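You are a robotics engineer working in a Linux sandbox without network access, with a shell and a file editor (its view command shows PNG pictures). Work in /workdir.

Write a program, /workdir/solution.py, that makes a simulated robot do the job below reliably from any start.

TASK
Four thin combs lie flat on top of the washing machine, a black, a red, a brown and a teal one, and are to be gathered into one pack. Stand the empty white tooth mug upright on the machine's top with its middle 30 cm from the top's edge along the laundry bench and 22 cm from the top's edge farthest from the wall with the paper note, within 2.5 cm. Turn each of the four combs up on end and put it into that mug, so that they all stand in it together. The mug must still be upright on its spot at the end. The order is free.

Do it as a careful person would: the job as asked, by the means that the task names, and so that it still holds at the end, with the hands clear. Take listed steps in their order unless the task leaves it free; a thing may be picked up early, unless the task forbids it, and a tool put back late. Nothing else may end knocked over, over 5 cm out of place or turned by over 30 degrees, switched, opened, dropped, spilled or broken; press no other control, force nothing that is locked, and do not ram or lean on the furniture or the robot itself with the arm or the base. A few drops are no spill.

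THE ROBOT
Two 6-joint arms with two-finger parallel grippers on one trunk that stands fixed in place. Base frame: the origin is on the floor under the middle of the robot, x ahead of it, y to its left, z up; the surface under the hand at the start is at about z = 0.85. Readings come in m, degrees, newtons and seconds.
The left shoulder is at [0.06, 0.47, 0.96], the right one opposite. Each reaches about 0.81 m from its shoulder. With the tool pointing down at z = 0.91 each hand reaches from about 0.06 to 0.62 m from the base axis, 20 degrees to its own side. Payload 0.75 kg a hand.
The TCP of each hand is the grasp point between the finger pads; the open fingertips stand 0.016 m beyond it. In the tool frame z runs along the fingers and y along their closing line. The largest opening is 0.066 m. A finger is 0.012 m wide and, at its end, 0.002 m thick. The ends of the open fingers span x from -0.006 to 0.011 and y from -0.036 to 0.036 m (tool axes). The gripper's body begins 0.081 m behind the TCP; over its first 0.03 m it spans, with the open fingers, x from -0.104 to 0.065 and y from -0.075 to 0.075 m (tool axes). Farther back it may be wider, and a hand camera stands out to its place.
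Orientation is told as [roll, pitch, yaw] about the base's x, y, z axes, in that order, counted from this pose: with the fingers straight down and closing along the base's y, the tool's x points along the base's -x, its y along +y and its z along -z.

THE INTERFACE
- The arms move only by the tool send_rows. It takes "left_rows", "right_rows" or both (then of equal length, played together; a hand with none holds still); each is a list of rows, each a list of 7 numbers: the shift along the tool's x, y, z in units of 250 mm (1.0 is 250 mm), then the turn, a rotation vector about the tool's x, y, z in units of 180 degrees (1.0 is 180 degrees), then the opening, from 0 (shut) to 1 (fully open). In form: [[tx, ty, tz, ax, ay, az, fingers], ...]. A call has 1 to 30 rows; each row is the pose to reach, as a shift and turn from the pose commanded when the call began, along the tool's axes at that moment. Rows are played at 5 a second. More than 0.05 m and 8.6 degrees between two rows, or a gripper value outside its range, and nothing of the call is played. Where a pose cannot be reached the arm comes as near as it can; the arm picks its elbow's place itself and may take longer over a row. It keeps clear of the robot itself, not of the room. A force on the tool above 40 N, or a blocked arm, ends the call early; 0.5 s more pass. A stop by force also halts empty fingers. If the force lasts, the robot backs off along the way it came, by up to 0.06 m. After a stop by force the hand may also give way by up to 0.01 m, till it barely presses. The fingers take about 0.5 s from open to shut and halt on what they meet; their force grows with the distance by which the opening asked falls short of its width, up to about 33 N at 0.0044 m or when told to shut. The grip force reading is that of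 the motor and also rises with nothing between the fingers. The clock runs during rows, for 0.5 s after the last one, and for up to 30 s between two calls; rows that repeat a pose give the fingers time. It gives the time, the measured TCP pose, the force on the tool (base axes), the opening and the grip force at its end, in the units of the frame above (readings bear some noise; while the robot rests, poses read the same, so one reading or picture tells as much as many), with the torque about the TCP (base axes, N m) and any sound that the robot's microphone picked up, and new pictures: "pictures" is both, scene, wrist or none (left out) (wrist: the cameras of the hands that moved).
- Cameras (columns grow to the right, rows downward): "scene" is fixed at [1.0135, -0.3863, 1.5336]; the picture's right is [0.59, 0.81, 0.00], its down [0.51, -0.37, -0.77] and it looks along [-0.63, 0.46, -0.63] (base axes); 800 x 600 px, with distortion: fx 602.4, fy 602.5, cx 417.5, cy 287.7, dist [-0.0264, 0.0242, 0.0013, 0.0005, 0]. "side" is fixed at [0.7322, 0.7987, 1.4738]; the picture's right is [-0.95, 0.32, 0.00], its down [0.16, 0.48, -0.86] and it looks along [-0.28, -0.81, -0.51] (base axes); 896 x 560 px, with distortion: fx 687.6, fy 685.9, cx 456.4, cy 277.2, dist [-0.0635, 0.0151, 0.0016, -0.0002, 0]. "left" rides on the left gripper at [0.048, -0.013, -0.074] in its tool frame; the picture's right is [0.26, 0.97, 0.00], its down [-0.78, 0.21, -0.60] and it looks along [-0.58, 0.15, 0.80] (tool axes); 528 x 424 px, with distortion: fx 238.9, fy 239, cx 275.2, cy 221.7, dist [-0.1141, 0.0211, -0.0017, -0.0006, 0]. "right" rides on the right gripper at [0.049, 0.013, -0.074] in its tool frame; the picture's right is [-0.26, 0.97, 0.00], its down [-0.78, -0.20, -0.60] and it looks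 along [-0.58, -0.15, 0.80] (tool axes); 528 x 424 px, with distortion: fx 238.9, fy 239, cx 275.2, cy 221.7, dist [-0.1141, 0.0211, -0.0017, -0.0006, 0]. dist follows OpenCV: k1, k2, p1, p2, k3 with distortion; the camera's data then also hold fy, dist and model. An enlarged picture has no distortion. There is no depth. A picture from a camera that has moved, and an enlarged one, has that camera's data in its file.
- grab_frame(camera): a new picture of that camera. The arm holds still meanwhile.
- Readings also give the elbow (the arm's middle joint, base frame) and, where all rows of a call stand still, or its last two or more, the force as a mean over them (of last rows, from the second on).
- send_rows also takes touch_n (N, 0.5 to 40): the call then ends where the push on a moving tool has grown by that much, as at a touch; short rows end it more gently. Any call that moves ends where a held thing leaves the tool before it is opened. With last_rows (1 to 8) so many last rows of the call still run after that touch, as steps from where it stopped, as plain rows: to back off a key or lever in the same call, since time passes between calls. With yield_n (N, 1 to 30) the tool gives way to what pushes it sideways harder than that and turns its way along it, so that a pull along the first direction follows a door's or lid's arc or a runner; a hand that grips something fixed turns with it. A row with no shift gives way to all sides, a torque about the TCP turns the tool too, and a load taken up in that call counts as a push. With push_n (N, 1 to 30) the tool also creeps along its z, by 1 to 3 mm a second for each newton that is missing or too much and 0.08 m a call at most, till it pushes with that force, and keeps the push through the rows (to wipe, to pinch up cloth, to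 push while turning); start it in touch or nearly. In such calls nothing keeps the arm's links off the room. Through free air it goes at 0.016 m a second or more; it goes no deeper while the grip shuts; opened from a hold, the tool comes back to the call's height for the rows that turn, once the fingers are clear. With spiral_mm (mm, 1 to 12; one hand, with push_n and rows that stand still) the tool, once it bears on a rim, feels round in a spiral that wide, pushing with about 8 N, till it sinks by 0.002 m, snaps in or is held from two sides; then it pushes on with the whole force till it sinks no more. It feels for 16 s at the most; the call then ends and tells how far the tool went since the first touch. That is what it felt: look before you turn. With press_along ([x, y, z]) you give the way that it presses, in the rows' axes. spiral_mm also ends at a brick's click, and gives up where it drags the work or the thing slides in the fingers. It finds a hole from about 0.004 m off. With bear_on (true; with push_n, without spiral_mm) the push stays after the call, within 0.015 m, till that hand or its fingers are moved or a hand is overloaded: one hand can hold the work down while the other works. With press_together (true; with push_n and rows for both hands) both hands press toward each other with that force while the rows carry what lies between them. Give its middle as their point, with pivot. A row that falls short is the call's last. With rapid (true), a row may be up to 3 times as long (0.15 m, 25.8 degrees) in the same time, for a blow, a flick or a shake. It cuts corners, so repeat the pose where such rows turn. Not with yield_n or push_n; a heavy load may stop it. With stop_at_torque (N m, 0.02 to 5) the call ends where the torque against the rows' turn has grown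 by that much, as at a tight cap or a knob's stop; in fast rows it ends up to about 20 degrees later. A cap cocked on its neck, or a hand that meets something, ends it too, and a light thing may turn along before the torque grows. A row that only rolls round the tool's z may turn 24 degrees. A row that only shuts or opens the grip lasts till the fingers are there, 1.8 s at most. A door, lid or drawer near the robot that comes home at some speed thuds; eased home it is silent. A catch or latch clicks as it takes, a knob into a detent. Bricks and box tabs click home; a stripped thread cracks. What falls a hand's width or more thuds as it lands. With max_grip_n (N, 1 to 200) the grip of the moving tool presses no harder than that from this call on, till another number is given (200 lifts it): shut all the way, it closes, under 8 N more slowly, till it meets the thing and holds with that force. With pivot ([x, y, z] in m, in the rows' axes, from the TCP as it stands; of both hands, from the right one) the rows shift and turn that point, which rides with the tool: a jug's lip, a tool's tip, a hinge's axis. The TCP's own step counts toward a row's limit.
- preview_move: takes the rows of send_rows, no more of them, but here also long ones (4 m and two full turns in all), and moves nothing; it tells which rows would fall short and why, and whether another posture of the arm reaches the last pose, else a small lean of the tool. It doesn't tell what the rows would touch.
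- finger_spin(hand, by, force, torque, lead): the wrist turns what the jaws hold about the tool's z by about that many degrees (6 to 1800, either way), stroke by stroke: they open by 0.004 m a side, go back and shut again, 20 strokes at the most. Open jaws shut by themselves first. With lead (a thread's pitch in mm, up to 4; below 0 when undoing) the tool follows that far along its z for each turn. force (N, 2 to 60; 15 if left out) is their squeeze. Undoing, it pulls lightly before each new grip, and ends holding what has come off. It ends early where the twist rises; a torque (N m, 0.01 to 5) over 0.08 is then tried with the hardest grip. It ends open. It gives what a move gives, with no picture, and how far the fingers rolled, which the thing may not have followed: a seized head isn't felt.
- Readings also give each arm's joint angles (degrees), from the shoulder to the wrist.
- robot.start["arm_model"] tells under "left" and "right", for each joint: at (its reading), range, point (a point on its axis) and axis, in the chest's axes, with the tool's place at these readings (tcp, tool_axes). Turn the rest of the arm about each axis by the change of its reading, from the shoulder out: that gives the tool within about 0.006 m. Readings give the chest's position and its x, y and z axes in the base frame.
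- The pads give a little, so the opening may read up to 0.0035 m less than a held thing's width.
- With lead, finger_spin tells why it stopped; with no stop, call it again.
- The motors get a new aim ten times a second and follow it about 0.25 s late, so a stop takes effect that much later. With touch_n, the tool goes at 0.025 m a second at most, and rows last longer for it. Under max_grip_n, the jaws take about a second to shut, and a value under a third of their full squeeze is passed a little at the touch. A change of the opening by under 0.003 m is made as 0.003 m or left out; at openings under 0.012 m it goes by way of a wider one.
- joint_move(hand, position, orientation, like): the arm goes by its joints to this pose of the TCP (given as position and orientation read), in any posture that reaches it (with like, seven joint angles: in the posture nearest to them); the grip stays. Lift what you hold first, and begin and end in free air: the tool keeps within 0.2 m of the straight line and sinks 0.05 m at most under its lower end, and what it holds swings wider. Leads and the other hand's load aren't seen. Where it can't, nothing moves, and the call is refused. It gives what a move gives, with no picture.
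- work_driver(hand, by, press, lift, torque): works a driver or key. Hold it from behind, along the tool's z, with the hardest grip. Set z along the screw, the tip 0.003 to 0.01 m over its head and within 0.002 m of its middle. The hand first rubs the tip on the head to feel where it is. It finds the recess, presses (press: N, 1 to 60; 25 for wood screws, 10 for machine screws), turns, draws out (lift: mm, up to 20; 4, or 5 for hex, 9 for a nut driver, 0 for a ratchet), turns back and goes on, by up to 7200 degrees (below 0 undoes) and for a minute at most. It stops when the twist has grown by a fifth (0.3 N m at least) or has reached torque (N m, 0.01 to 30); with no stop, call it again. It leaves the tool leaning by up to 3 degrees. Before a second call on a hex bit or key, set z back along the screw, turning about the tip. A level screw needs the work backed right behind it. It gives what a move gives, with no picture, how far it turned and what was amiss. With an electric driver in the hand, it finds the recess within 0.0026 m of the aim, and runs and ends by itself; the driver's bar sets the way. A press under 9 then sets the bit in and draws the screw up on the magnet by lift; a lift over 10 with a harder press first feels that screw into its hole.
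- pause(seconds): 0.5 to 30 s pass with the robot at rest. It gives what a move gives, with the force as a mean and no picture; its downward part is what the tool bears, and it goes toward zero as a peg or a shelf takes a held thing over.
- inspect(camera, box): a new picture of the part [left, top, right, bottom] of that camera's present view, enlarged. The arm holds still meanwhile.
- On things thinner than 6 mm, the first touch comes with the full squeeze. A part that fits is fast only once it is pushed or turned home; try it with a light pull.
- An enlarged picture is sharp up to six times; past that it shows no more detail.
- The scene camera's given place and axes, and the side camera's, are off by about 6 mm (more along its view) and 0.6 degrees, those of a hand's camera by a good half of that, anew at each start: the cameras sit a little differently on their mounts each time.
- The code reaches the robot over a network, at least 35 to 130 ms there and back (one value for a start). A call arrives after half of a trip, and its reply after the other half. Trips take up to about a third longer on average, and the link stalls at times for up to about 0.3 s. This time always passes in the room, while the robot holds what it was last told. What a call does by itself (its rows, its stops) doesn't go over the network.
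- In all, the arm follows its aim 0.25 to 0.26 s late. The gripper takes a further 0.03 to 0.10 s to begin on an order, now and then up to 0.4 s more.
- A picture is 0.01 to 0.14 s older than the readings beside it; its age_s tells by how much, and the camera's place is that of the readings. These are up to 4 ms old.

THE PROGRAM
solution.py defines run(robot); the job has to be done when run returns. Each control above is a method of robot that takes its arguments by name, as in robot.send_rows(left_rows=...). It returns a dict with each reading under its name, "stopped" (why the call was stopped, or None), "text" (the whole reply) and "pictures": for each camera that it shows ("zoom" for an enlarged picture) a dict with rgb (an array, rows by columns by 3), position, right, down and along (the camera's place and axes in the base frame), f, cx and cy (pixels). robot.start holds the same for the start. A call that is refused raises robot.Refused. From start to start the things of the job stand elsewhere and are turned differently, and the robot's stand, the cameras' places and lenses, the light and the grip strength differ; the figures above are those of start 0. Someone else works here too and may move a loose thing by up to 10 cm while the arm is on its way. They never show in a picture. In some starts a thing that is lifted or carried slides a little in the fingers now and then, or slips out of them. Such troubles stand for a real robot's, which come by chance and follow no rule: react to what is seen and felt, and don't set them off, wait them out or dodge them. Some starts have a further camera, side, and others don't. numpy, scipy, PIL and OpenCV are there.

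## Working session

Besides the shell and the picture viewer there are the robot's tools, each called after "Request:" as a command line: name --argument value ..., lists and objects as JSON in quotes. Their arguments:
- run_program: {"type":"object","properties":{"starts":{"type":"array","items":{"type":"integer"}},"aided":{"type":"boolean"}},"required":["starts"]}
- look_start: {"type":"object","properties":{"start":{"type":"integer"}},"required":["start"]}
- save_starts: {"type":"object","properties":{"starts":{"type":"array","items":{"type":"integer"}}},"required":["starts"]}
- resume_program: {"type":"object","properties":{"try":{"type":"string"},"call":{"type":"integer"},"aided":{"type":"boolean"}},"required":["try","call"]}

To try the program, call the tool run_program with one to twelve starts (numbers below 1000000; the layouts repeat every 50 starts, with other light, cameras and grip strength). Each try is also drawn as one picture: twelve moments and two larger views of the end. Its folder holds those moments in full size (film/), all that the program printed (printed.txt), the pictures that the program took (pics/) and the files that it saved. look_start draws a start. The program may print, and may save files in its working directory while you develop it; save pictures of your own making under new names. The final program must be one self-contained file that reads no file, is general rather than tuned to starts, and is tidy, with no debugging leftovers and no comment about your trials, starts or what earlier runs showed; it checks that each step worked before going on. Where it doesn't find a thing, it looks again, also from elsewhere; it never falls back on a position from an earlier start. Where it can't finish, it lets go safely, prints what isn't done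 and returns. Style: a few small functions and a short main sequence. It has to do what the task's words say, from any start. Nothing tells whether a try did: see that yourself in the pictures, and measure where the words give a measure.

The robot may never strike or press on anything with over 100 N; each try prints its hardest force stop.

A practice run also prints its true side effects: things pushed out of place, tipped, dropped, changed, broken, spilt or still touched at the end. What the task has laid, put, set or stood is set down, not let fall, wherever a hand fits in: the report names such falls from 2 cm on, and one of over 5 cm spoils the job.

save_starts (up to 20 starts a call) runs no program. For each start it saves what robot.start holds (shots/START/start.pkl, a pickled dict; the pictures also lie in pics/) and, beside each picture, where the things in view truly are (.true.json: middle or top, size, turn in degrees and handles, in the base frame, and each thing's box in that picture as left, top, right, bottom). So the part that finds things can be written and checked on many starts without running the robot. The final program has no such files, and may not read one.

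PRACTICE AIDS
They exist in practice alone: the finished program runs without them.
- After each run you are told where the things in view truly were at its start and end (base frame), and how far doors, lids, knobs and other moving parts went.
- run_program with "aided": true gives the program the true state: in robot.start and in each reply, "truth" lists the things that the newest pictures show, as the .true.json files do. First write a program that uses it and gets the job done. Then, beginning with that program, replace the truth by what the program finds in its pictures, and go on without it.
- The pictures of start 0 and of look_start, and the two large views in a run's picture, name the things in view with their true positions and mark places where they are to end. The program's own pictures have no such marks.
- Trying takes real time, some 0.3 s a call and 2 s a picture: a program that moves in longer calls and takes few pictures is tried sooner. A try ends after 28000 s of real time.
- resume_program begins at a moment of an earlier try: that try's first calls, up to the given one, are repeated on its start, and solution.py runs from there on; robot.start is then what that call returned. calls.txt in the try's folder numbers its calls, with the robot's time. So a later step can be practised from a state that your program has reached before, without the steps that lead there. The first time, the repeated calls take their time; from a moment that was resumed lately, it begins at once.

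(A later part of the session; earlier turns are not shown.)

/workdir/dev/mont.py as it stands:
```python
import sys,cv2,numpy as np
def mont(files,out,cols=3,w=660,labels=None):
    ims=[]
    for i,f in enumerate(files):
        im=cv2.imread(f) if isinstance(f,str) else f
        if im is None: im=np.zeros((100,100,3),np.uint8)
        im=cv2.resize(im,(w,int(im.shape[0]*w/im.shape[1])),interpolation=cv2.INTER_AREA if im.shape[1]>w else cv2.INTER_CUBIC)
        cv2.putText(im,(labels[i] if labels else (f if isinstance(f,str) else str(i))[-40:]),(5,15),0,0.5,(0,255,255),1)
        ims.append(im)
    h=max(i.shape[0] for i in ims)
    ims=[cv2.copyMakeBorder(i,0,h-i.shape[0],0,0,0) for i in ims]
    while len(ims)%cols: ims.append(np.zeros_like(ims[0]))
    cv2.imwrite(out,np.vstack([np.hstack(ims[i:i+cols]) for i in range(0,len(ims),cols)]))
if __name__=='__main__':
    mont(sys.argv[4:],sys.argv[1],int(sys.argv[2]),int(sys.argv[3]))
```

View /workdir/view/m.png

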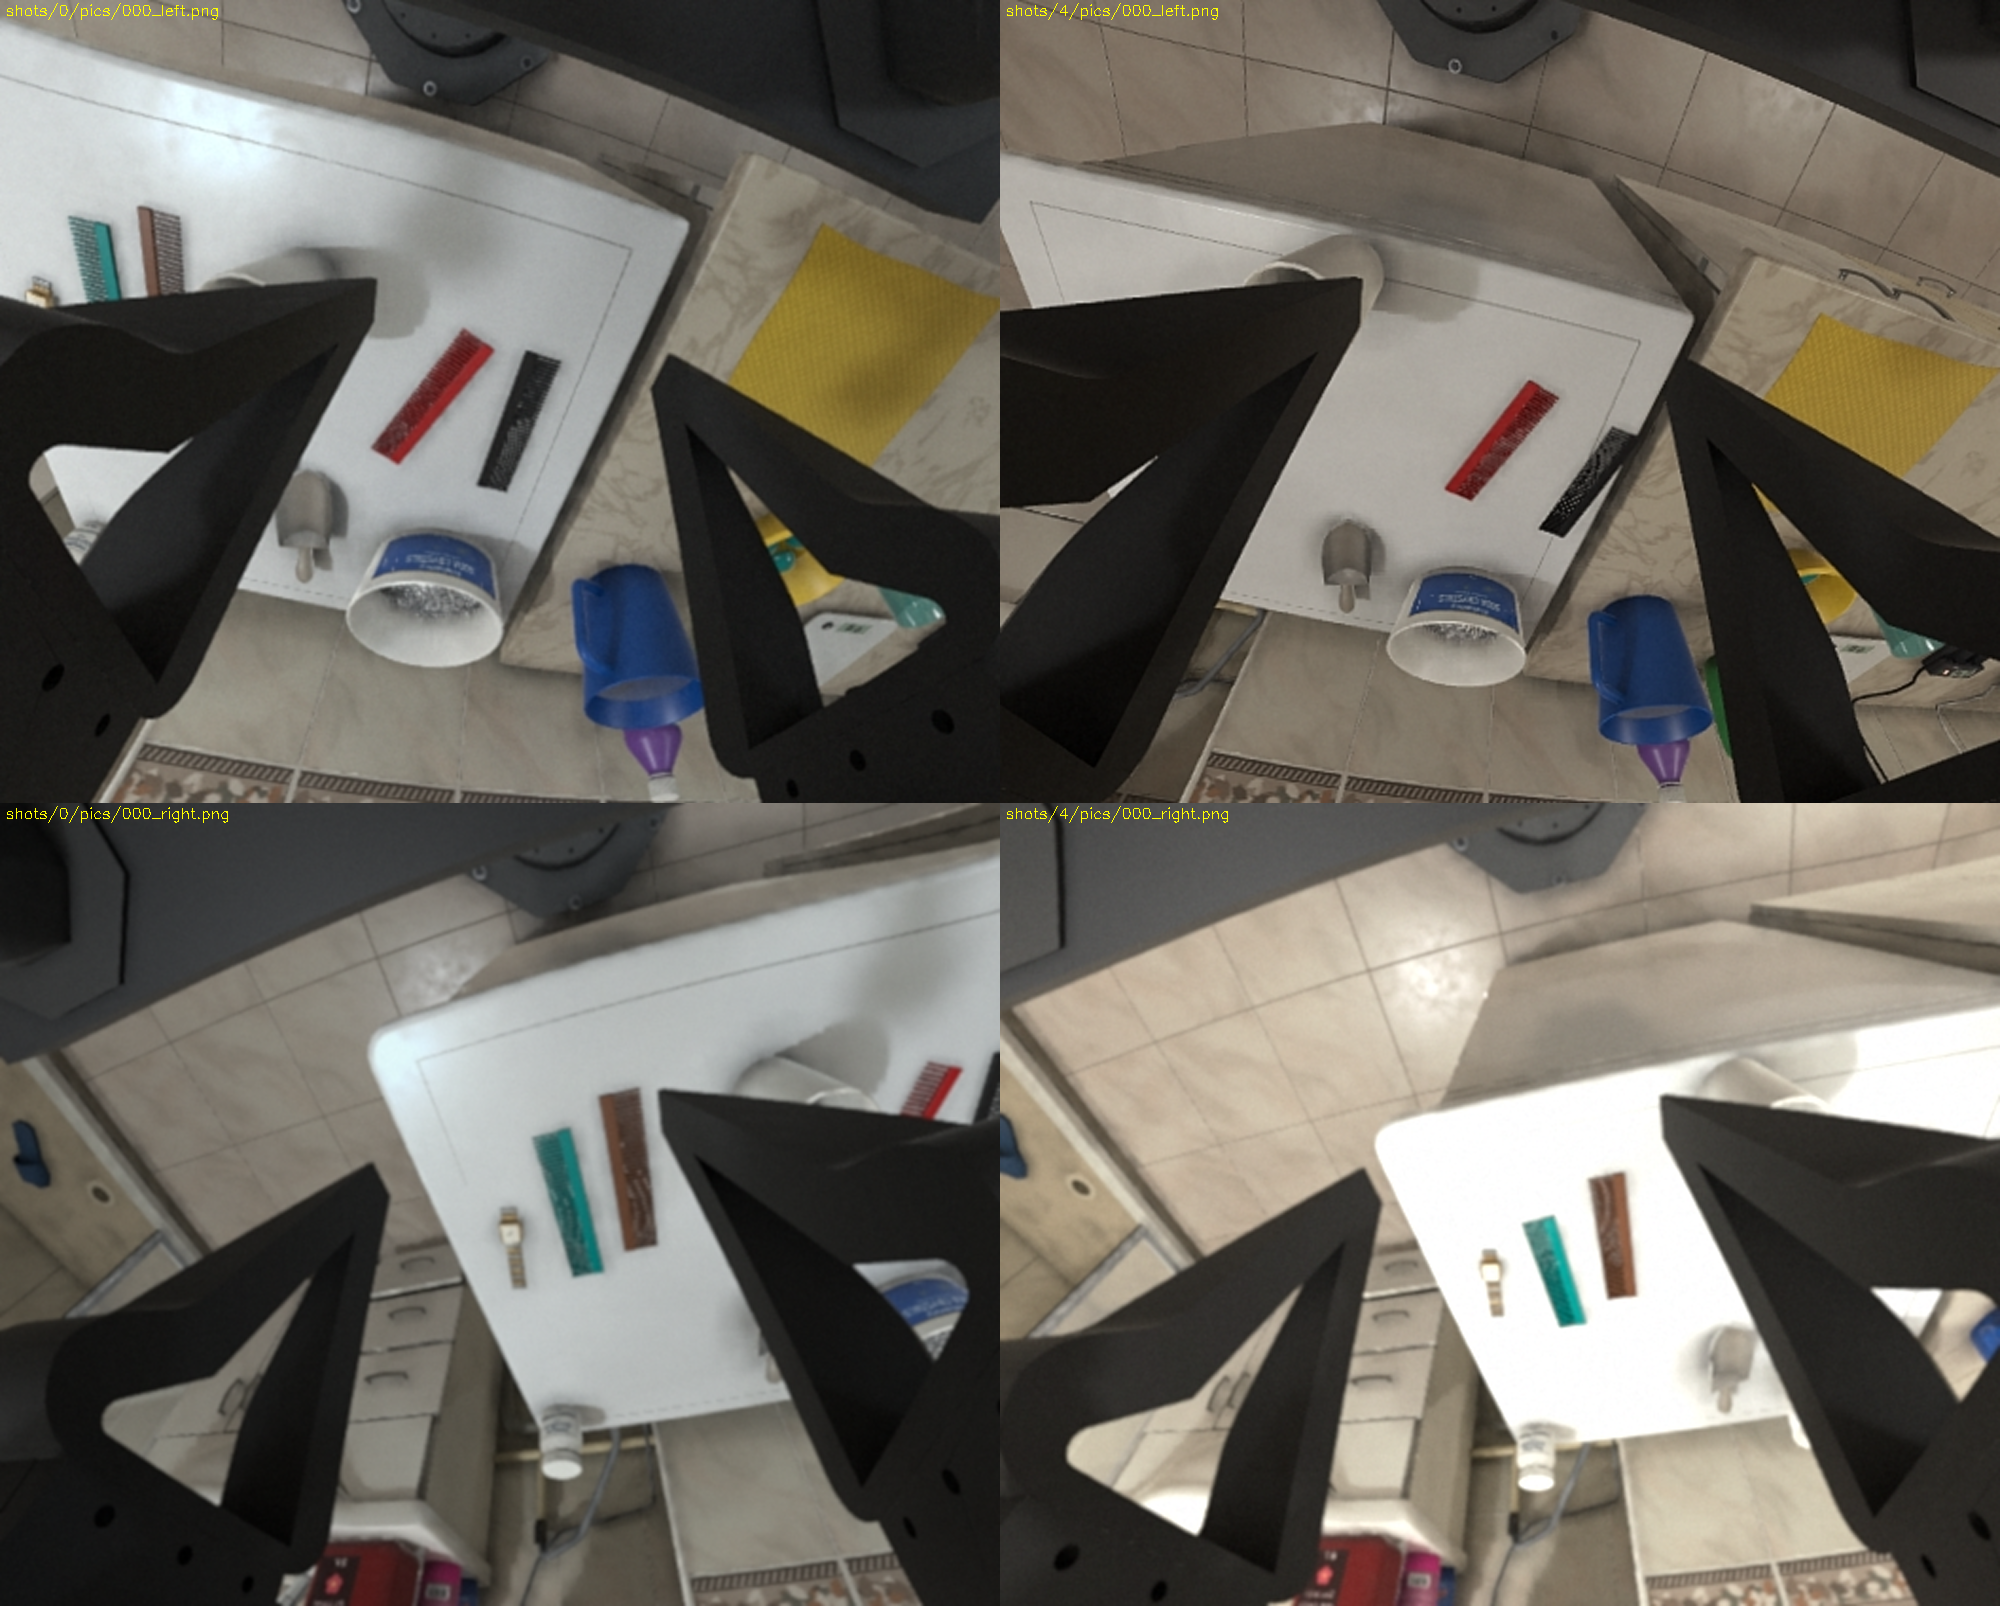

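View /workdir/view/m2.png

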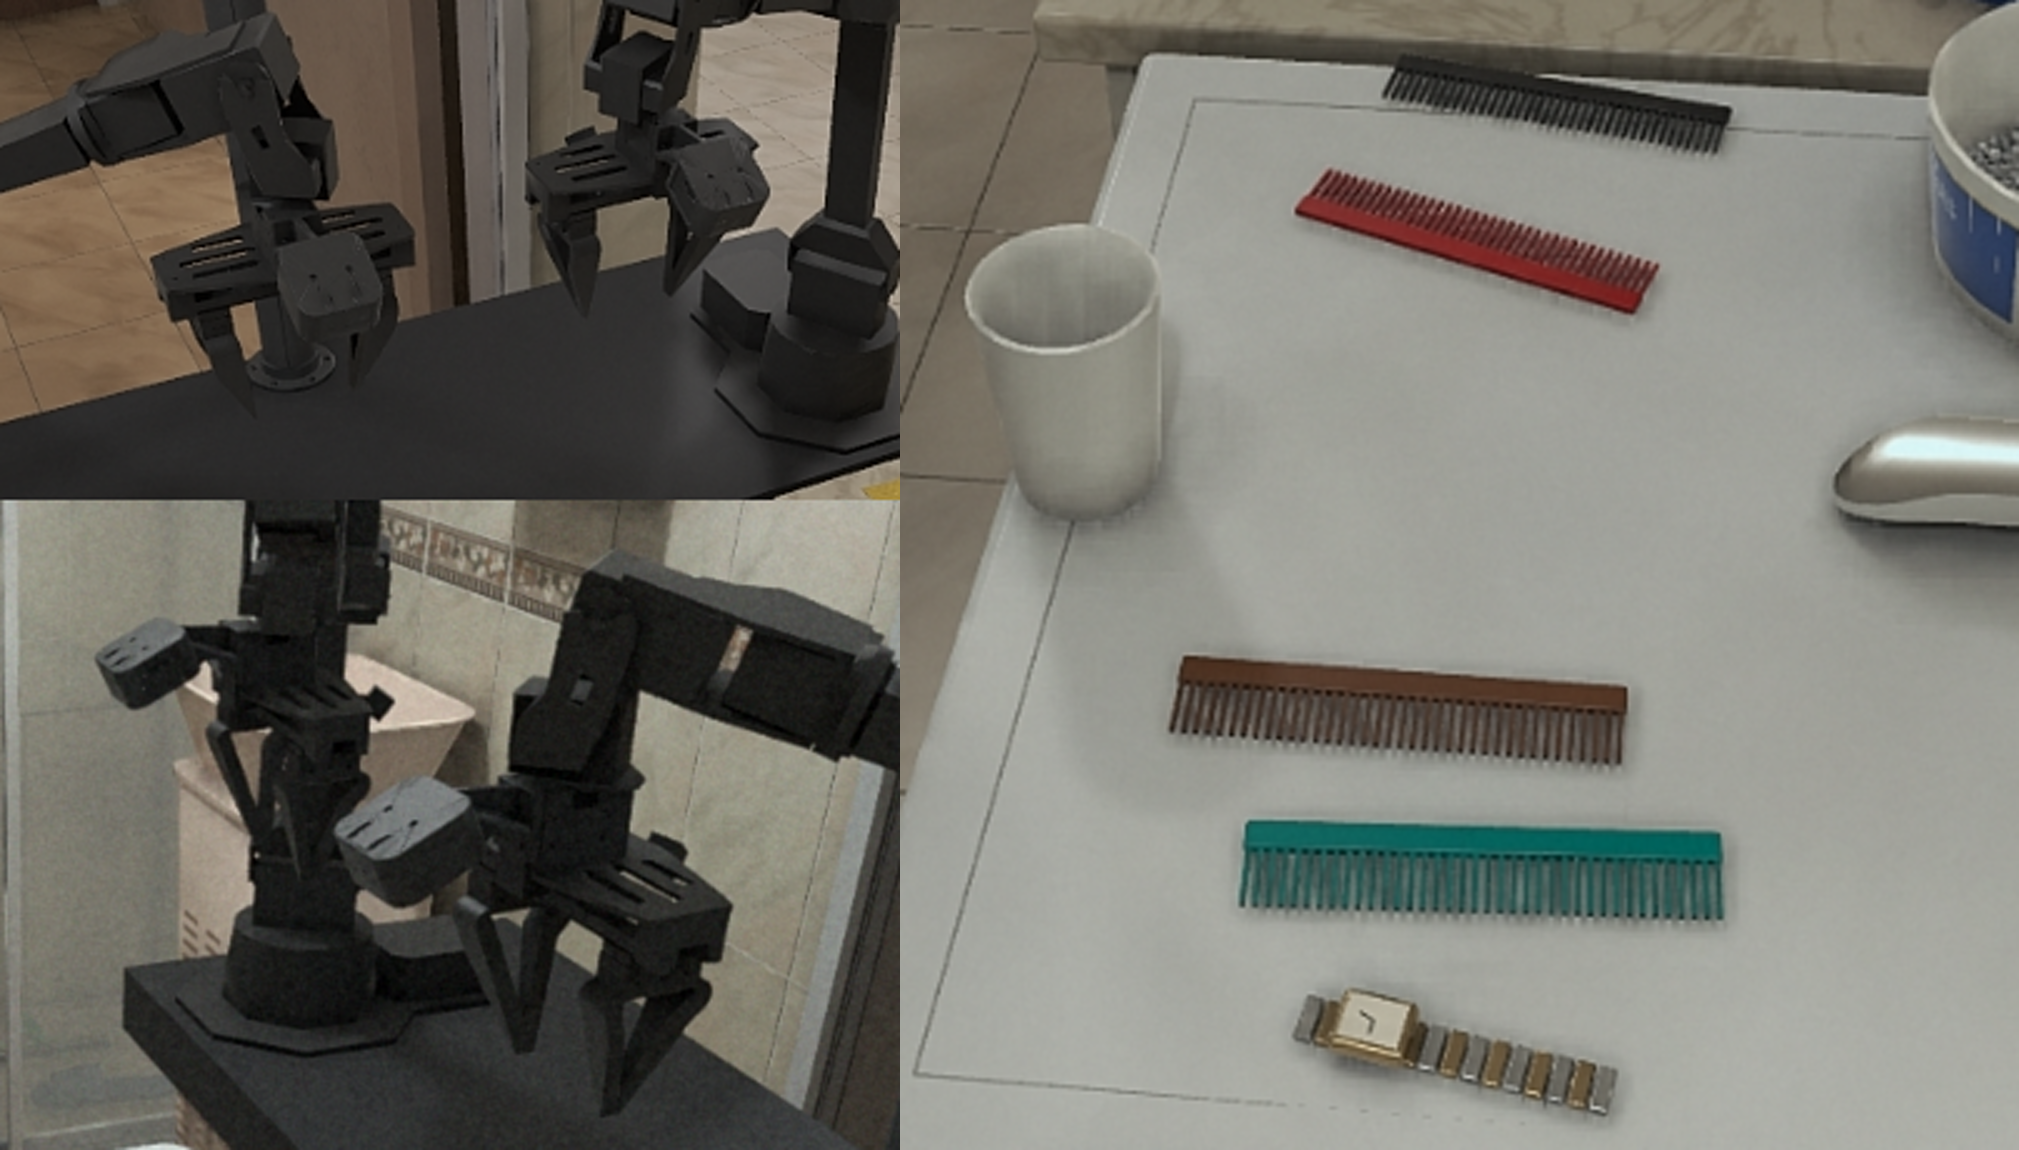

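```bash
cd /workdir; cat > dev/geo.py <<'E'
import numpy as np, cv2, json, pickle, glob
from scipy.spatial.transform import Rotation as Rot
from scipy.optimize import least_squares
R0=np.diag([-1.,1,-1])
def camR(p): 
    R=np.array([p['right'],p['down'],p['along']],float).T
    u,_,vt=np.linalg.svd(R); return u@vt
def Kof(p): return np.array([[p['f'],0,p['cx']],[0,p.get('fy',p['f']),p['cy']],[0,0,1.]])
def project(p,X,R=None,c=None):
    R=camR(p) if R is None else R; c=np.array(p['position']) if c is None else c
    Y=(np.asarray(X,float)-c)@R
    x=Y[...,0]/Y[...,2]; y=Y[...,1]/Y[...,2]
    k1,k2,p1,p2,k3=p.get('dist',np.zeros(5)); r=x*x+y*y; g=1+r*(k1+r*(k2+r*k3))
    return np.stack([p['f']*(x*g+2*p1*x*y+p2*(r+2*x*x))+p['cx'],p.get('fy',p['f'])*(y*g+p1*(r+2*y*y)+2*p2*x*y)+p['cy']],-1)
def rays(p,uv,R=None):
    R=camR(p) if R is None else R
    n=cv2.undistortPointsIter(np.asarray(uv,float).reshape(-1,1,2),Kof(p),np.array(p.get('dist',np.zeros(5)),float),None,None,(3,30,1e-9)).reshape(-1,2)
    return np.c_[n,np.ones(len(n))]@R.T
def onplane(p,uv,z,R=None,c=None):
    c=np.array(p['position']) if c is None else c
    d=rays(p,uv,R); return c+d*((z-c[2])/d[:,2])[:,None]
def toolR(o): return Rot.from_euler('xyz',o,degrees=True).as_matrix()@R0
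def corners(t):
    c=np.array(t['centre']); s=np.array(t['size'])/2; R=Rot.from_euler('z',t['yaw'],degrees=True).as_matrix()
    return np.array([c+R@(s*[a,b,d]) for a in(-1,1) for b in(-1,1) for d in(-1,1)])
def load(s):
    d=pickle.load(open(f'/workdir/shots/{s}/start.pkl','rb'))
    tr={c:json.load(open(f'/workdir/shots/{s}/pics/000_{c}.true.json'))['things'] for c in d['pictures']}
    return d,tr
def alltruth(tr):
    th={}
    for l in tr.values():
        for t in l: th[(t['name'],tuple(t.get('centre',t.get('top'))))]=t
    top=[t for t in th.values() if t['name']=='washing machine top'][0]
    cs=sorted([t for t in th.values() if t['name']=='comb'],key=lambda t:t['centre'][1])
    m=[t for t in th.values() if t['name']=='tooth mug'][0]
    return top,cs,m
E
cat > dev/camerr.py <<'E'
from geo import *
for s in range(25):
    d,tr=load(s)
    out=f'{s:2d} '
    for cam in ['scene','side','left','right']:
        p=d['pictures'][cam]; e=[]
        for t in tr[cam]:
            if t['name']=='comb':
                uv=project(p,corners(t)); b=np.r_[uv.min(0),uv.max(0)]
                dd=np.array(t['box'])-b
                if abs((dd[2]-dd[0]))<6 and abs(dd[3]-dd[1])<6: e.append([(dd[0]+dd[2])/2,(dd[1]+dd[3])/2])
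        out+=f' {cam} {len(e)} '+(str(np.round(np.degrees(np.mean(e,0)/p['f']),1)) if e else '-').ljust(12)
    print(out)
d,tr=load(0)
for h in('left','right'):
    R=toolR(d[h+'_orientation']); p=d['pictures'][h]
    print(np.round(R.T@(p['position']-np.array(d[h+'_position'])),4)); print(np.round(R.T@camR(p),3)); print(np.round(R,4), d['arm_model'][h]['tool_axes'])
for s in range(5):
    d,tr=load(s)
    for h in('left','right'):
        R=toolR(d[h+'_orientation']); p=d['pictures'][h]
        print(s,h,np.round(R.T@(p['position']-np.array(d[h+'_position'])),4),np.round((R.T@camR(p))[:,2],3),p['f'],p['cx'],p['cy'],p['dist'])
E
cd dev; python3 camerr.py
```

```text
 0  scene 4 [-0.5  0.1]  side 3 [ 0.1 -0.1]  left 2 [-1.   1.8]  right 2 [1.9 0.9]   
 1  scene 4 [-0.1 -0.5]  side 4 [-0.  -0.6]  left 2 [0.4 0.7]    right 2 [-0.4 -1. ] 
 2  scene 4 [0.2 0. ]    side 4 [0.2 0.1]    left 2 [ 0.9 -0.1]  right 2 [-1.4  1. ] Traceback (most recent call last):
  File "/workdir/dev/camerr.py", line 10, in <module>
    dd=np.array(t['box'])-b
                ~^^^^^^^
KeyError: 'box'
```

```bash
cd /workdir/dev; sed -i "s/if t\['name'\]=='comb':/if t['name']=='comb' and 'box' in t:/" camerr.py; python3 camerr.py
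```

```text
 0  scene 4 [-0.5  0.1]  side 3 [ 0.1 -0.1]  left 2 [-1.   1.8]  right 2 [1.9 0.9]   
 1  scene 4 [-0.1 -0.5]  side 4 [-0.  -0.6]  left 2 [0.4 0.7]    right 2 [-0.4 -1. ] 
 2  scene 4 [0.2 0. ]    side 4 [0.2 0.1]    left 2 [ 0.9 -0.1]  right 2 [-1.4  1. ] 
 3  scene 4 [0.1 0.1]    side 4 [-0.2  0.1]  left 2 [1.5 3.3]    right 2 [-2. -2.]   
 4  scene 4 [-0.4  0.4]  side 4 [ 0.1 -0.2]  left 2 [2.1 1.1]    right 2 [-1.6 -0.1] 
 5  scene 4 [0.2 0. ]    side 4 [-0.1  0.2]  left 2 [-0.3  2.2]  right 2 [-0.3  0.8] 
 6  scene 4 [0.3 0.6]    side 4 [-0.   0.1]  left 2 [0.9 2. ]    right 2 [-3.8  1.3] 
 7  scene 4 [ 0.5 -0.1]  side 4 [0.3 0.1]    left 2 [ 2.  -0.3]  right 2 [-1.8  1.3] 
 8  scene 4 [0.2 0.1]    side 4 [-0.1  0.3]  left 2 [-0.5 -1.7]  right 2 [-0.5  0.8] 
 9  scene 4 [-0.2 -0.4]  side 4 [-0.4  0.3]  left 2 [-0.7  2.8]  right 2 [-0.1  1.7] 
10  scene 4 [ 0.6 -0.4]  side 4 [-0.4 -0.1]  left 2 [0.8 2.4]    right 2 [ 1.7 -1.5] 
11  scene 4 [-0.7 -0. ]  side 4 [ 0.3 -0.3]  left 2 [-2.1  3.1]  right 2 [0.5 2.1]   
12  scene 4 [-0.1 -0.5]  side 4 [ 0.1 -0.1]  left 2 [ 1.9 -0.7]  right 2 [-0.2 -2.9] 
13  scene 4 [-0.1  0.1]  side 4 [-0.2 -0.2]  left 2 [ 0.2 -1.3]  right 0 -           
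14  scene 4 [0.3 0.2]    side 4 [-0.3 -0. ]  left 1 [-1.9  1.1]  right 0 -           
15  scene 4 [-0.1 -0.2]  side 4 [0.2 0.1]    left 2 [-2.9  0.9]  right 2 [-0.3 -1.6] 
16  scene 4 [1.1 0.1]    side 3 [ 0.2 -0.3]  left 2 [ 0.4 -0.3]  right 2 [-4.6  4.8] 
17  scene 4 [0.3 0.2]    side 3 [-0.  0.]    left 2 [-0.5  0.8]  right 2 [-0.1 -3.1] 
18  scene 4 [0.5 0.3]    side 4 [0.3 0.3]    left 2 [-3.  -1.7]  right 3 [ 1.9 -0.3] 
19  scene 4 [-0.3  0.1]  side 4 [ 0.3 -0. ]  left 2 [0.2 1.8]    right 2 [-0.7  1.9] 
20  scene 4 [-0.4 -0.1]  side 4 [0.  0.1]    left 2 [ 2.3 -0.3]  right 2 [3.1 0.2]   
21  scene 4 [0.2 0.1]    side 4 [-0.8  0.5]  left 3 [-0.   0.1]  right 2 [ 0.4 -2. ] 
22  scene 4 [ 0.1 -0.3]  side 3 [0.5 0.2]    left 2 [0.4 1.2]    right 2 [ 0.7 -1.9] 
23  scene 4 [0.5 0.3]    side 4 [-0.  0.]    left 2 [-0.7  2.2]  right 2 [1.2 2.5]   
24  scene 4 [-0.6 -0.7]  side 4 [ 0.1 -0.1]  left 2 [-0.7  2.8]  right 2 [ 0.2 -3.2] 
[ 0.0481 -0.0124 -0.0743]
[[ 0.257 -0.775 -0.577]
 [ 0.966  0.206  0.153]
 [ 0.    -0.597  0.802]]
[[-1.      0.0018 -0.007 ]
 [ 0.0017  1.      0.007 ]
 [ 0.007   0.007  -1.    ]] [[-1.0, 0.0014, 0.007], [0.0014, 1.0, 0.0067], [-0.0069, 0.0067, -1.0]]
[ 0.0481  0.0132 -0.0753]
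[[-0.255 -0.776 -0.577]
 [ 0.967 -0.204 -0.152]
 [ 0.    -0.597  0.802]]
[[-1.000e+00 -1.000e-04 -7.000e-03]
 [ 0.000e+00  9.999e-01 -1.050e-02]
 [ 7.000e-03 -1.050e-02 -9.999e-01]] [[-1.0, -0.0009, 0.007], [-0.001, 0.9999, -0.011], [-0.007, -0.011, -0.9999]]
0 left [ 0.0481 -0.0124 -0.0743] [-0.577  0.153  0.802] 238.9 275.2 221.7 [-0.1141  0.0211 -0.0017 -0.0006  0.    ]
0 right [ 0.0481  0.0132 -0.0753] [-0.577 -0.152  0.802] 238.9 275.2 221.7 [-0.1141  0.0211 -0.0017 -0.0006  0.    ]
1 left [ 0.0491 -0.0129 -0.074 ] [-0.577  0.152  0.803] 238.9 275.2 221.7 [-0.1141  0.0211 -0.0017 -0.0006  0.    ]
1 right [ 0.0489  0.0128 -0.0753] [-0.576 -0.154  0.803] 238.9 275.2 221.7 [-0.1141  0.0211 -0.0017 -0.0006  0.    ]
2 left [ 0.0491 -0.0131 -0.0744] [-0.576  0.154  0.803] 238.9 275.2 221.7 [-0.1141  0.0211 -0.0017 -0.0006  0.    ]
2 right [ 0.0489  0.0128 -0.0751] [-0.576 -0.151  0.803] 238.9 275.2 221.7 [-0.1141  0.0211 -0.0017 -0.0006  0.    ]
3 left [ 0.0489 -0.012  -0.0742] [-0.577  0.153  0.803] 238.9 275.2 221.7 [-0.1141  0.0211 -0.0017 -0.0006  0.    ]
3 right [ 0.0497  0.0139 -0.0741] [-0.576 -0.153  0.803] 238.9 275.2 221.7 [-0.1141  0.0211 -0.0017 -0.0006  0.    ]
4 left [ 0.0489 -0.0136 -0.0746] [-0.578  0.155  0.801] 238.9 275.2 221.7 [-0.1141  0.0211 -0.0017 -0.0006  0.    ]
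4 right [ 0.049   0.0126 -0.0752] [-0.578 -0.151  0.802] 238.9 275.2 221.7 [-0.1141  0.0211 -0.0017 -0.0006  0.    ]
```

```bash
cd /workdir; cat > dev/exp_base.py <<'E'
import numpy as np, pickle, time
from scipy.spatial.transform import Rotation as Rot
R0=np.diag([-1.,1,-1])
LOG=[]
def toolR(o): return Rot.from_euler('xyz',o,degrees=True).as_matrix()@R0
def ori(R): return Rot.from_matrix(R@R0).as_euler('xyz',degrees=True)
def aim(heading,tilt,flip=False):
    R=Rot.from_euler('ZY',[heading,-tilt],degrees=True).as_matrix()@R0
    return R@np.diag([-1.,-1,1]) if flip else R
class Arm:
    def __init__(s,robot,h):
        s.r=robot;s.h=h;s.take(robot.start);s.cp=s.p.copy();s.cR=s.R.copy();s.g=1.0
    def take(s,r):
        s.last=r;s.p=np.array(r[s.h+'_position']);s.R=toolR(r[s.h+'_orientation'])
    def show(s,tag):
        r=s.last;h=s.h
        print(tag,h,'t',r['time_s'],'p',np.round(s.p,4),'err mm',np.round((s.p-s.cp)*1000,1),'deg',np.round(Rot.from_matrix(s.R@s.cR.T).as_rotvec(degrees=True),1),'F',r[h+'_ft_force'],'T',r[h+'_ft_torque'],'w',r[h+'_gripper_width'],r[h+'_finger_force'],'q',r[h+'_joint angles'],r['stopped'])
    def go(s,p=None,R=None,g=None,step=0.03,turn=7,hold=0,pics='none',tag='',**kw):
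        p=s.cp if p is None else np.array(p,float);R=s.cR if R is None else R
        g=s.g if g is None else g
        d=s.cR.T@(p-s.cp);rv=Rot.from_matrix(s.cR.T@R).as_rotvec(degrees=True)
        n=int(max(1,np.ceil(np.linalg.norm(d)/step),np.ceil(np.linalg.norm(rv)/turn)))
        if n+hold>30:
            s.go(s.cp+(p-s.cp)/2,s.cR@Rot.from_rotvec(rv/2,degrees=True).as_matrix(),g,step,turn,tag=tag+'/2',**kw)
            return s.go(p,R,g,step,turn,hold,pics,tag,**kw)
        rows=[[*map(float,d*min(1,(i+1)/n)/0.25),*map(float,rv*min(1,(i+1)/n)/180),float(g)] for i in range(n+hold)]
        r=s.r.send_rows(**{s.h+'_rows':rows},pictures=pics,**kw)
        s.cp=p;s.cR=R;s.g=g;s.take(r);s.show(tag);LOG.append((tag,s.h,s.cp,s.cR,r))
        return r
def save(): pickle.dump(LOG,open('log.pkl','wb'))
def things(r,name): 
    t=r['truth']; t=t['things'] if isinstance(t,dict) else t
    return [a for a in t if a['name']==name]
E
cat > dev/e1.py <<'E'
def run(robot):
    print(type(robot.start['truth']))
    cs=sorted(things(robot.start,'comb'),key=lambda t:t['centre'][1]); m=things(robot.start,'tooth mug')[0]
    A=Arm(robot,'left'); c=cs[2]
    yaw=(c['yaw']+90)%180-90; u=np.array([np.cos(np.radians(yaw)),np.sin(np.radians(yaw)),0])
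    R=aim(yaw,30); P=np.array(c['centre'])-0.055*u; P[2]=0.85
    T=P-R[:,2]*0.016+[0,0,0.003]
    A.go(T+[0,0,0.15],R,pics='both',tag='high')
    print(A.last['text'])
    A.go(T+[0,0,0.06],R,pics='wrist',tag='hover')
    A.go(T+[0,0,0.025],R,g=0.8,pics='both',tag='low')
    for dz in (0.01,0.005,0,-0.005,-0.01):
        A.go(T+[0,0,dz],R,pics='wrist',tag=f'dz{dz}',hold=2)
    A.go(g=0,pics='both',tag='shut',hold=3)
    A.go(T+[0,0,0.03],pics='both',tag='lift',step=0.01)
    A.go(T+[0,0,0.16],pics='both',tag='lift2')
    A.go(R=R@Rot.from_euler('z',90,degrees=True).as_matrix(),pics='both',tag='roll')
    A.go(R=R@Rot.from_euler('z',180,degrees=True).as_matrix(),pics='both',tag='roll2')
    r=robot.grab_frame(camera='side'); print(r['text'])
    r=robot.inspect(camera='left',box=[150,100,400,300]); print(r['text'],{k:v for k,v in r['pictures']['zoom'].items() if k!='rgb'},r['pictures']['zoom']['rgb'].shape)
    save()
E
cat dev/exp_base.py dev/e1.py > solution.py
```

```text
(no output)
```

Request:
run_program --starts '[0]' --aided true

```text
start 0: the program ran to its end; ended at 22 s after 15 calls; force stops 0; side effects: comb is still touched; picture: runs/005_start0/film.png
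truly, at the start (base frame, m): tooth mug middle [0.392, 0.061, 0.899], turned 72.0 degrees; washing machine top top [0.6, 0.16, 0.85], turned -90.0 degrees; comb middle [0.465, -0.12, 0.852], turned 0.0 degrees; comb middle [0.444, -0.06, 0.852], turned 179.0 degrees; comb middle [0.478, 0.181, 0.852], turned -23.0 degrees; comb middle [0.484, 0.268, 0.852], turned 178.0 degrees; wristwatch middle [0.498, -0.187, 0.855], turned 170.0 degrees
truly, at the end (base frame, m): tooth mug middle [0.392, 0.061, 0.899], turned 72.0 degrees; washing machine top top [0.6, 0.16, 0.85], turned -90.0 degrees; comb middle [0.465, -0.12, 0.852], turned 0.0 degrees; comb middle [0.444, -0.06, 0.852], turned 179.0 degrees; comb middle [0.404, 0.213, 0.951], turned 164.0 degrees; comb middle [0.484, 0.268, 0.852], turned 178.0 degrees; soda crystal tub middle [0.72, 0.23, 0.893], turned -90.0 degrees; soda scoop middle [0.68, 0.075, 0.867], turned 0.0 degrees; wristwatch middle [0.498, -0.187, 0.855], turned 170.0 degrees; water jug middle [0.688, 0.459, 0.925], turned 60.0 degrees; cleaning cloth middle [0.337, 0.558, 0.851], its own corners [[0.221, 0.667, 0.851], [0.227, 0.449, 0.851], [0.447, 0.454, 0.851], [0.441, 0.672, 0.851]], 100% lying open; detergent capsule middle [0.56, 0.6, 0.864], turned -90.0 degrees
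[0.26, 0.34, 0.09] w 0.0659 0.1 q [40.1, 5.6, 0.0, 113.6, -15.2, 32.3, 27.8] None
low left t 4.3 p [0.4213 0.2034 0.8982] err mm [ 1.3 -2.2  6.3] deg [-0.6 -0.3  0.3] F [2.5, -2.5, 7.3] T [0.35, 0.29, 0.15] w 0.0529 0.0 q [40.2, 9.5, 0.0, 116.4, -19.5, 26.0, 33.0] None
dz0.01 left t 5.6 p [0.4217 0.2029 0.8826] err mm [ 1.7 -2.7  5.7] deg [-0.5 -0.3 -0.1] F [1.9, -3.4, 6.0] T [0.37, 0.33, 0.18] w 0.0529 0.1 q [40.1, 11.4, 0.0, 117.4, -21.3, 23.2, 34.5] None
dz0.005 left t 6.8 p [0.422  0.2032 0.8775] err mm [ 2.  -2.4  5.6] deg [-0.5 -0.3 -0.1] F [1.8, -3.5, 6.2] T [0.33, 0.3, 0.16] w 0.0529 0.0 q [40.0, 12.0, 0.0, 117.7, -22.0, 22.4, 35.3] None
dz0 left t 8.1 p [0.4217 0.2033 0.8721] err mm [ 1.7 -2.3  5.2] deg [-0.5 -0.3 -0.1] F [2.2, -2.5, 6.0] T [0.35, 0.28, 0.17] w 0.0529 0.0 q [40.0, 12.6, 0.0, 118.0, -23.0, 21.5, 36.4] None
dz-0.005 left t 9.3 p [0.4221 0.2035 0.8713] err mm [ 2.1 -2.1  9.4] deg [-0.7 -0.6  0.1] F [-1.6, -2.2, 15.6] T [0.91, 0.36, 0.5] w 0.0529 0.2 q [40.0, 12.7, 0.0, 118.3, -23.9, 21.0, 37.5] None
dz-0.01 left t 10.5 p [0.4221 0.2034 0.8712] err mm [ 2.1 -2.2 14.3] deg [-1.  -1.   0.3] F [-7.4, 2.2, 23.0] T [1.2, 0.42, 0.67] w 0.0531 0.0 q [40.1, 12.6, 0.0, 118.6, -25.0, 20.4, 38.8] None
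shut left t 12.2 p [0.4254 0.2069 0.8709] err mm [ 5.4  1.3 14. ] deg [-0.7 -1.3  0.1] F [-3.8, 5.4, 16.4] T [0.67, 0.28, 0.22] w 0.0328 32.6 q [39.6, 12.7, 0.0, 118.6, -25.7, 20.2, 38.8] None
lift left t 13.8 p [0.4169 0.2087 0.8833] err mm [ -3.1   3.1 -13.6] deg [0.9 1.5 0.2] F [-0.7, 2.0, -10.0] T [-0.29, -0.29, -0.14] w 0.0332 31.9 q [40.0, 10.8, 0.0, 117.2, -19.2, 26.2, 32.5] None
lift2 left t 15.5 p [0.4187 0.2067 1.0119] err mm [ -1.3   1.1 -15. ] deg [0.8 1.3 0.3] F [-0.7, 0.9, -9.7] T [-0.19, -0.32, -0.05] w 0.0328 32.2 q [40.1, 0.5, 0.0, 103.3, -11.2, 49.5, 22.6] None
roll left t 18.7 p [0.4192 0.2062 1.0175] err mm [-0.8  0.6 -9.4] deg [0.5 1.3 0.5] F [1.9, -0.9, -3.4] T [-0.01, 0.16, 0.1] w 0.0328 32.9 q [40.0, 0.3, 0.0, 102.6, -10.9, 50.2, -67.5] None
roll2 left t 21.9 p [0.419  0.2058 1.0185] err mm [-1.   0.2 -8.4] deg [0.5 1.2 0.1] F [0.6, -1.0, -2.7] T [0.18, 0.08, 0.05] w 0.0328 33.1 q [40.0, 0.2, 0.0, 102.5, -10.6, 50.1, -158.1] None
taken
1.99 times; it has an f, cx and cy of its own {'position': array([0.4309, 0.2153, 1.107 ]), 'right': array([-0.1718, -0.9775,  0.1218]), 'down': array([-0.9702,  0.1894,  0.1514]), 'along': array([-0.1711, -0.0921, -0.9809]), 'f': 474.7, 'cx': 264.0, 'cy': 259.0, 'age_s': 0.133} (425, 528, 3)
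```

```bash
cd /workdir; ls runs/005_start0 runs/005_start0/pics; head -40 runs/005_start0/printed.txt; cat runs/005_start0/calls.txt
```

```text
runs/005_start0:
calls.txt
film
film.png
log.pkl
pics
printed.txt
solution.py

runs/005_start0/pics:
000_left.json
000_left.png
000_right.json
000_right.png
000_scene.json
000_scene.png
000_side.json
000_side.png
001_left.json
001_left.png
001_scene.json
001_scene.png
002_left.json
002_left.png
003_left.json
003_left.png
003_scene.json
003_scene.png
004_left.json
004_left.png
005_left.json
005_left.png
006_left.json
006_left.png
007_left.json
007_left.png
008_left.json
008_left.png
010_left.json
010_left.png
010_scene.json
010_scene.png
011_left.json
011_left.png
011_scene.json
011_scene.png
012_left.json
012_left.png
012_scene.json
012_scene.png
013_left.json
013_left.png
013_scene.json
013_scene.png
014_left.json
014_left.png
014_scene.json
014_scene.png
015_side.json
015_side.png
016_zoom.json
016_zoom.png
<class 'list'>
high left t 1.8 p [0.4175 0.2037 1.0247] err mm [-2.5 -1.9  7.8] deg [-0.6  0.1  0.1] F [1.0, -1.7, 6.6] T [0.17, 0.34, 0.1] w 0.0659 0.2 q [40.3, -0.8, 0.0, 103.0, -10.7, 49.2, 22.5] None
time_s: 1.8
left_position: [0.4175, 0.2037, 1.0247]
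left_orientation: [-0.7, -30.1, -22.5]
left_ft_force: [1.0, -1.7, 6.6]
left_ft_torque: [0.17, 0.34, 0.1]
left_gripper_width: 0.0659
left_finger_force: 0.2
left_joint angles: [40.3, -0.8, 0.0, 103.0, -10.7, 49.2, 22.5]
left_elbow: [0.1019, 0.4341, 1.2609]
right_position: [0.2719, -0.1011, 1.134]
right_orientation: [-0.7, 0.4, 0.1]
right_ft_force: [-2.8, -8.1, -6.6]
right_ft_torque: [0.27, -0.08, 0.0]
right_gripper_width: 0.0659
right_finger_force: 0.1
right_joint angles: [60.1, 17.6, 0.0, 51.7, 0.1, 111.5, 60.0]
right_elbow: [0.1341, -0.342, 1.228]
left joints allow a turn about the tool's z of: [190.0, -150.0]
chest position: [-0.0002, 0.0001, 0.96]
chest axes: [[1.0, 0.0, 0.0], [0.0, 1.0, 0.0], [0.0, 0.0, 1.0]]
hover left t 3.2 p [0.4201 0.2031 0.9339] err mm [ 0.1 -2.5  7. ] deg [-0.6 -0.2 -0.3] F [2.5, -2.3, 6.6] T [0.26, 0.34, 0.09] w 0.0659 0.1 q [40.1, 5.6, 0.0, 113.6, -15.2, 32.3, 27.8] None
low left t 4.3 p [0.4213 0.2034 0.8982] err mm [ 1.3 -2.2  6.3] deg [-0.6 -0.3  0.3] F [2.5, -2.5, 7.3] T [0.35, 0.29, 0.15] w 0.0529 0.0 q [40.2, 9.5, 0.0, 116.4, -19.5, 26.0, 33.0] None
dz0.01 left t 5.6 p [0.4217 0.2029 0.8826] err mm [ 1.7 -2.7  5.7] deg [-0.5 -0.3 -0.1] F [1.9, -3.4, 6.0] T [0.37, 0.33, 0.18] w 0.0529 0.1 q [40.1, 11.4, 0.0, 117.4, -21.3, 23.2, 34.5] None
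dz0.005 left t 6.8 p [0.422  0.2032 0.8775] err mm [ 2.  -2.4  5.6] deg [-0.5 -0.3 -0.1] F [1.8, -3.5, 6.2] T [0.33, 0.3, 0.16] w 0.0529 0.0 q [40.0, 12.0, 0.0, 117.7, -22.0, 22.4, 35.3] None
dz0 left t 8.1 p [0.4217 0.2033 0.8721] err mm [ 1.7 -2.3  5.2] deg [-0.5 -0.3 -0.1] F [2.2, -2.5, 6.0] T [0.35, 0.28, 0.17] w 0.0529 0.0 q [40.0, 12.6, 0.0, 118.0, -23.0, 21.5, 36.4] None
dz-0.005 left t 9.3 p [0.4221 0.2035 0.8713] err mm [ 2.1 -2.1  9.4] deg [-0.7 -0.6  0.1] F [-1.6, -2.2, 15.6] T [0.91, 0.36, 0.5] w 0.0529 0.2 q [40.0, 12.7, 0.0, 118.3, -23.9, 21.0, 37.5] None
dz-0.01 left t 10.5 p [0.4221 0.2034 0.8712] err mm [ 2.1 -2.2 14.3] deg [-1.  -1.   0.3] F [-7.4, 2.2, 23.0] T [1.2, 0.42, 0.67] w 0.0531 0.0 q [40.1, 12.6, 0.0, 118.6, -25.0, 20.4, 38.8] None
shut left t 12.2 p [0.4254 0.2069 0.8709] err mm [ 5.4  1.3 14. ] deg [-0.7 -1.3  0.1] F [-3.8, 5.4, 16.4] T [0.67, 0.28, 0.22] w 0.0328 32.6 q [39.6, 12.7, 0.0, 118.6, -25.7, 20.2, 38.8] None
lift left t 13.8 p [0.4169 0.2087 0.8833] err mm [ -3.1   3.1 -13.6] deg [0.9 1.5 0.2] F [-0.7, 2.0, -10.0] T [-0.29, -0.29, -0.14] w 0.0332 31.9 q [40.0, 10.8, 0.0, 117.2, -19.2, 26.2, 32.5] None
lift2 left t 15.5 p [0.4187 0.2067 1.0119] err mm [ -1.3   1.1 -15. ] deg [0.8 1.3 0.3] F [-0.7, 0.9, -9.7] T [-0.19, -0.32, -0.05] w 0.0328 32.2 q [40.1, 0.5, 0.0, 103.3, -11.2, 49.5, 22.6] None
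roll left t 18.7 p [0.4192 0.2062 1.0175] err mm [-0.8  0.6 -9.4] deg [0.5 1.3 0.5] F [1.9, -0.9, -3.4] T [-0.01, 0.16, 0.1] w 0.0328 32.9 q [40.0, 0.3, 0.0, 102.6, -10.9, 50.2, -67.5] None
roll2 left t 21.9 p [0.419  0.2058 1.0185] err mm [-1.   0.2 -8.4] deg [0.5 1.2 0.1] F [0.6, -1.0, -2.7] T [0.18, 0.08, 0.05] w 0.0328 33.1 q [40.0, 0.2, 0.0, 102.5, -10.6, 50.1, -158.1] None
taken
1.99 times; it has an f, cx and cy of its own {'position': array([0.4309, 0.2153, 1.107 ]), 'right': array([-0.1718, -0.9775,  0.1218]), 'down': array([-0.9702,  0.1894,  0.1514]), 'along': array([-0.1711, -0.0921, -0.9809]), 'f': 474.7, 'cx': 264.0, 'cy': 259.0, 'age_s': 0.133} (425, 528, 3)
1 1.8 s send_rows
2 3.2 s send_rows
3 4.3 s send_rows
4 5.6 s send_rows
5 6.8 s send_rows
6 8.1 s send_rows
7 9.3 s send_rows
8 10.5 s send_rows
9 12.2 s send_rows
10 13.8 s send_rows
11 15.5 s send_rows
12 18.7 s send_rows
13 21.9 s send_rows
14 22.1 s grab_frame
15 22.2 s inspect
```

View /workdir/runs/005_start0/film.png

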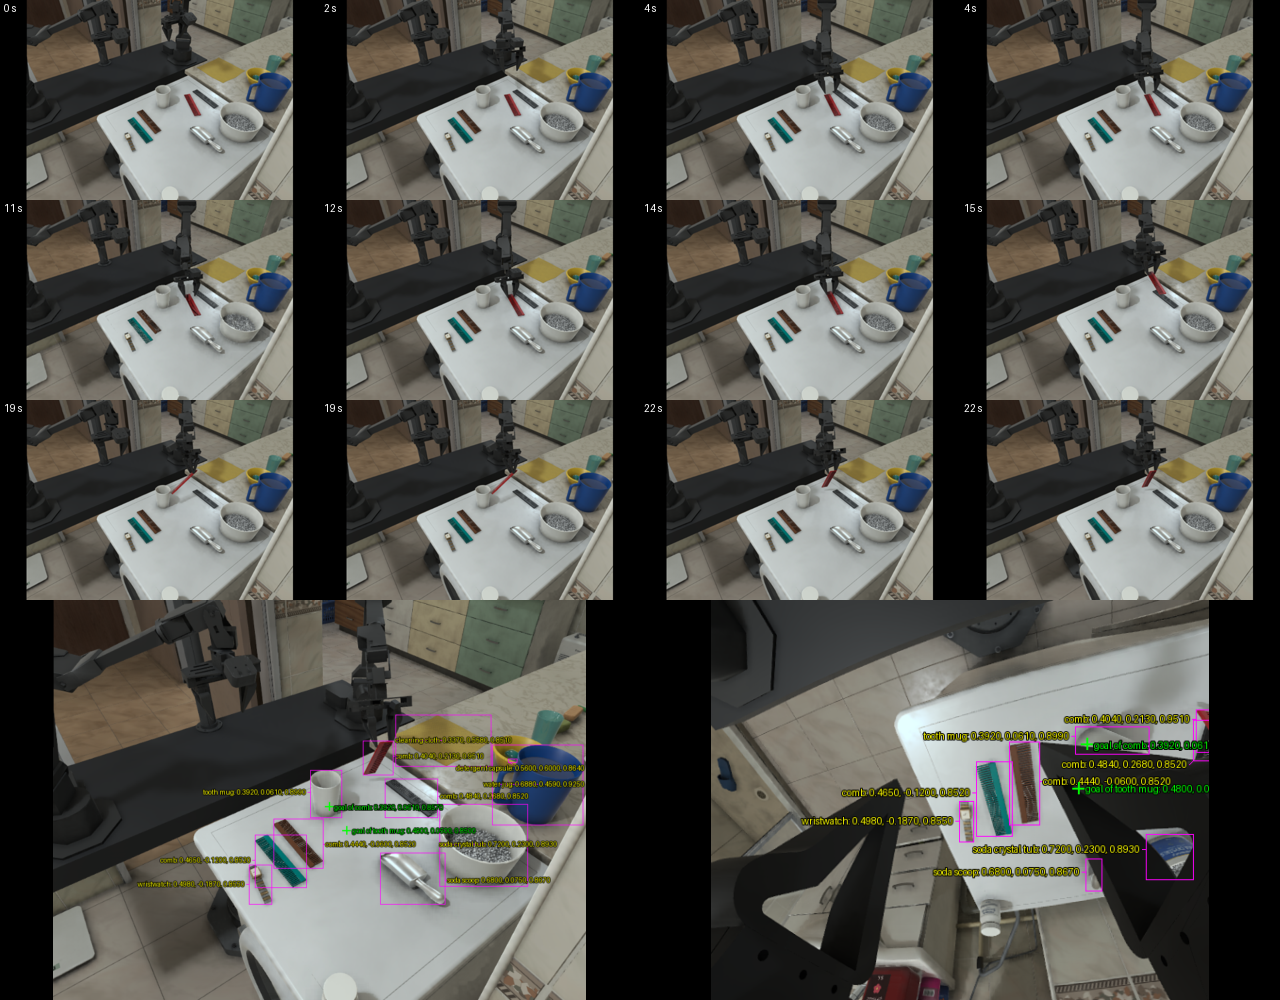

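```bash
cd /workdir; python3 dev/mont.py view/m.png 3 660 runs/005_start0/pics/{001,002,003,006,008,010,011,014}_left.png runs/005_start0/pics/016_zoom.png; python3 dev/mont.py view/m2.png 2 900 runs/005_start0/pics/015_side.png runs/005_start0/pics/010_scene.png
```

```text
(no output)
```

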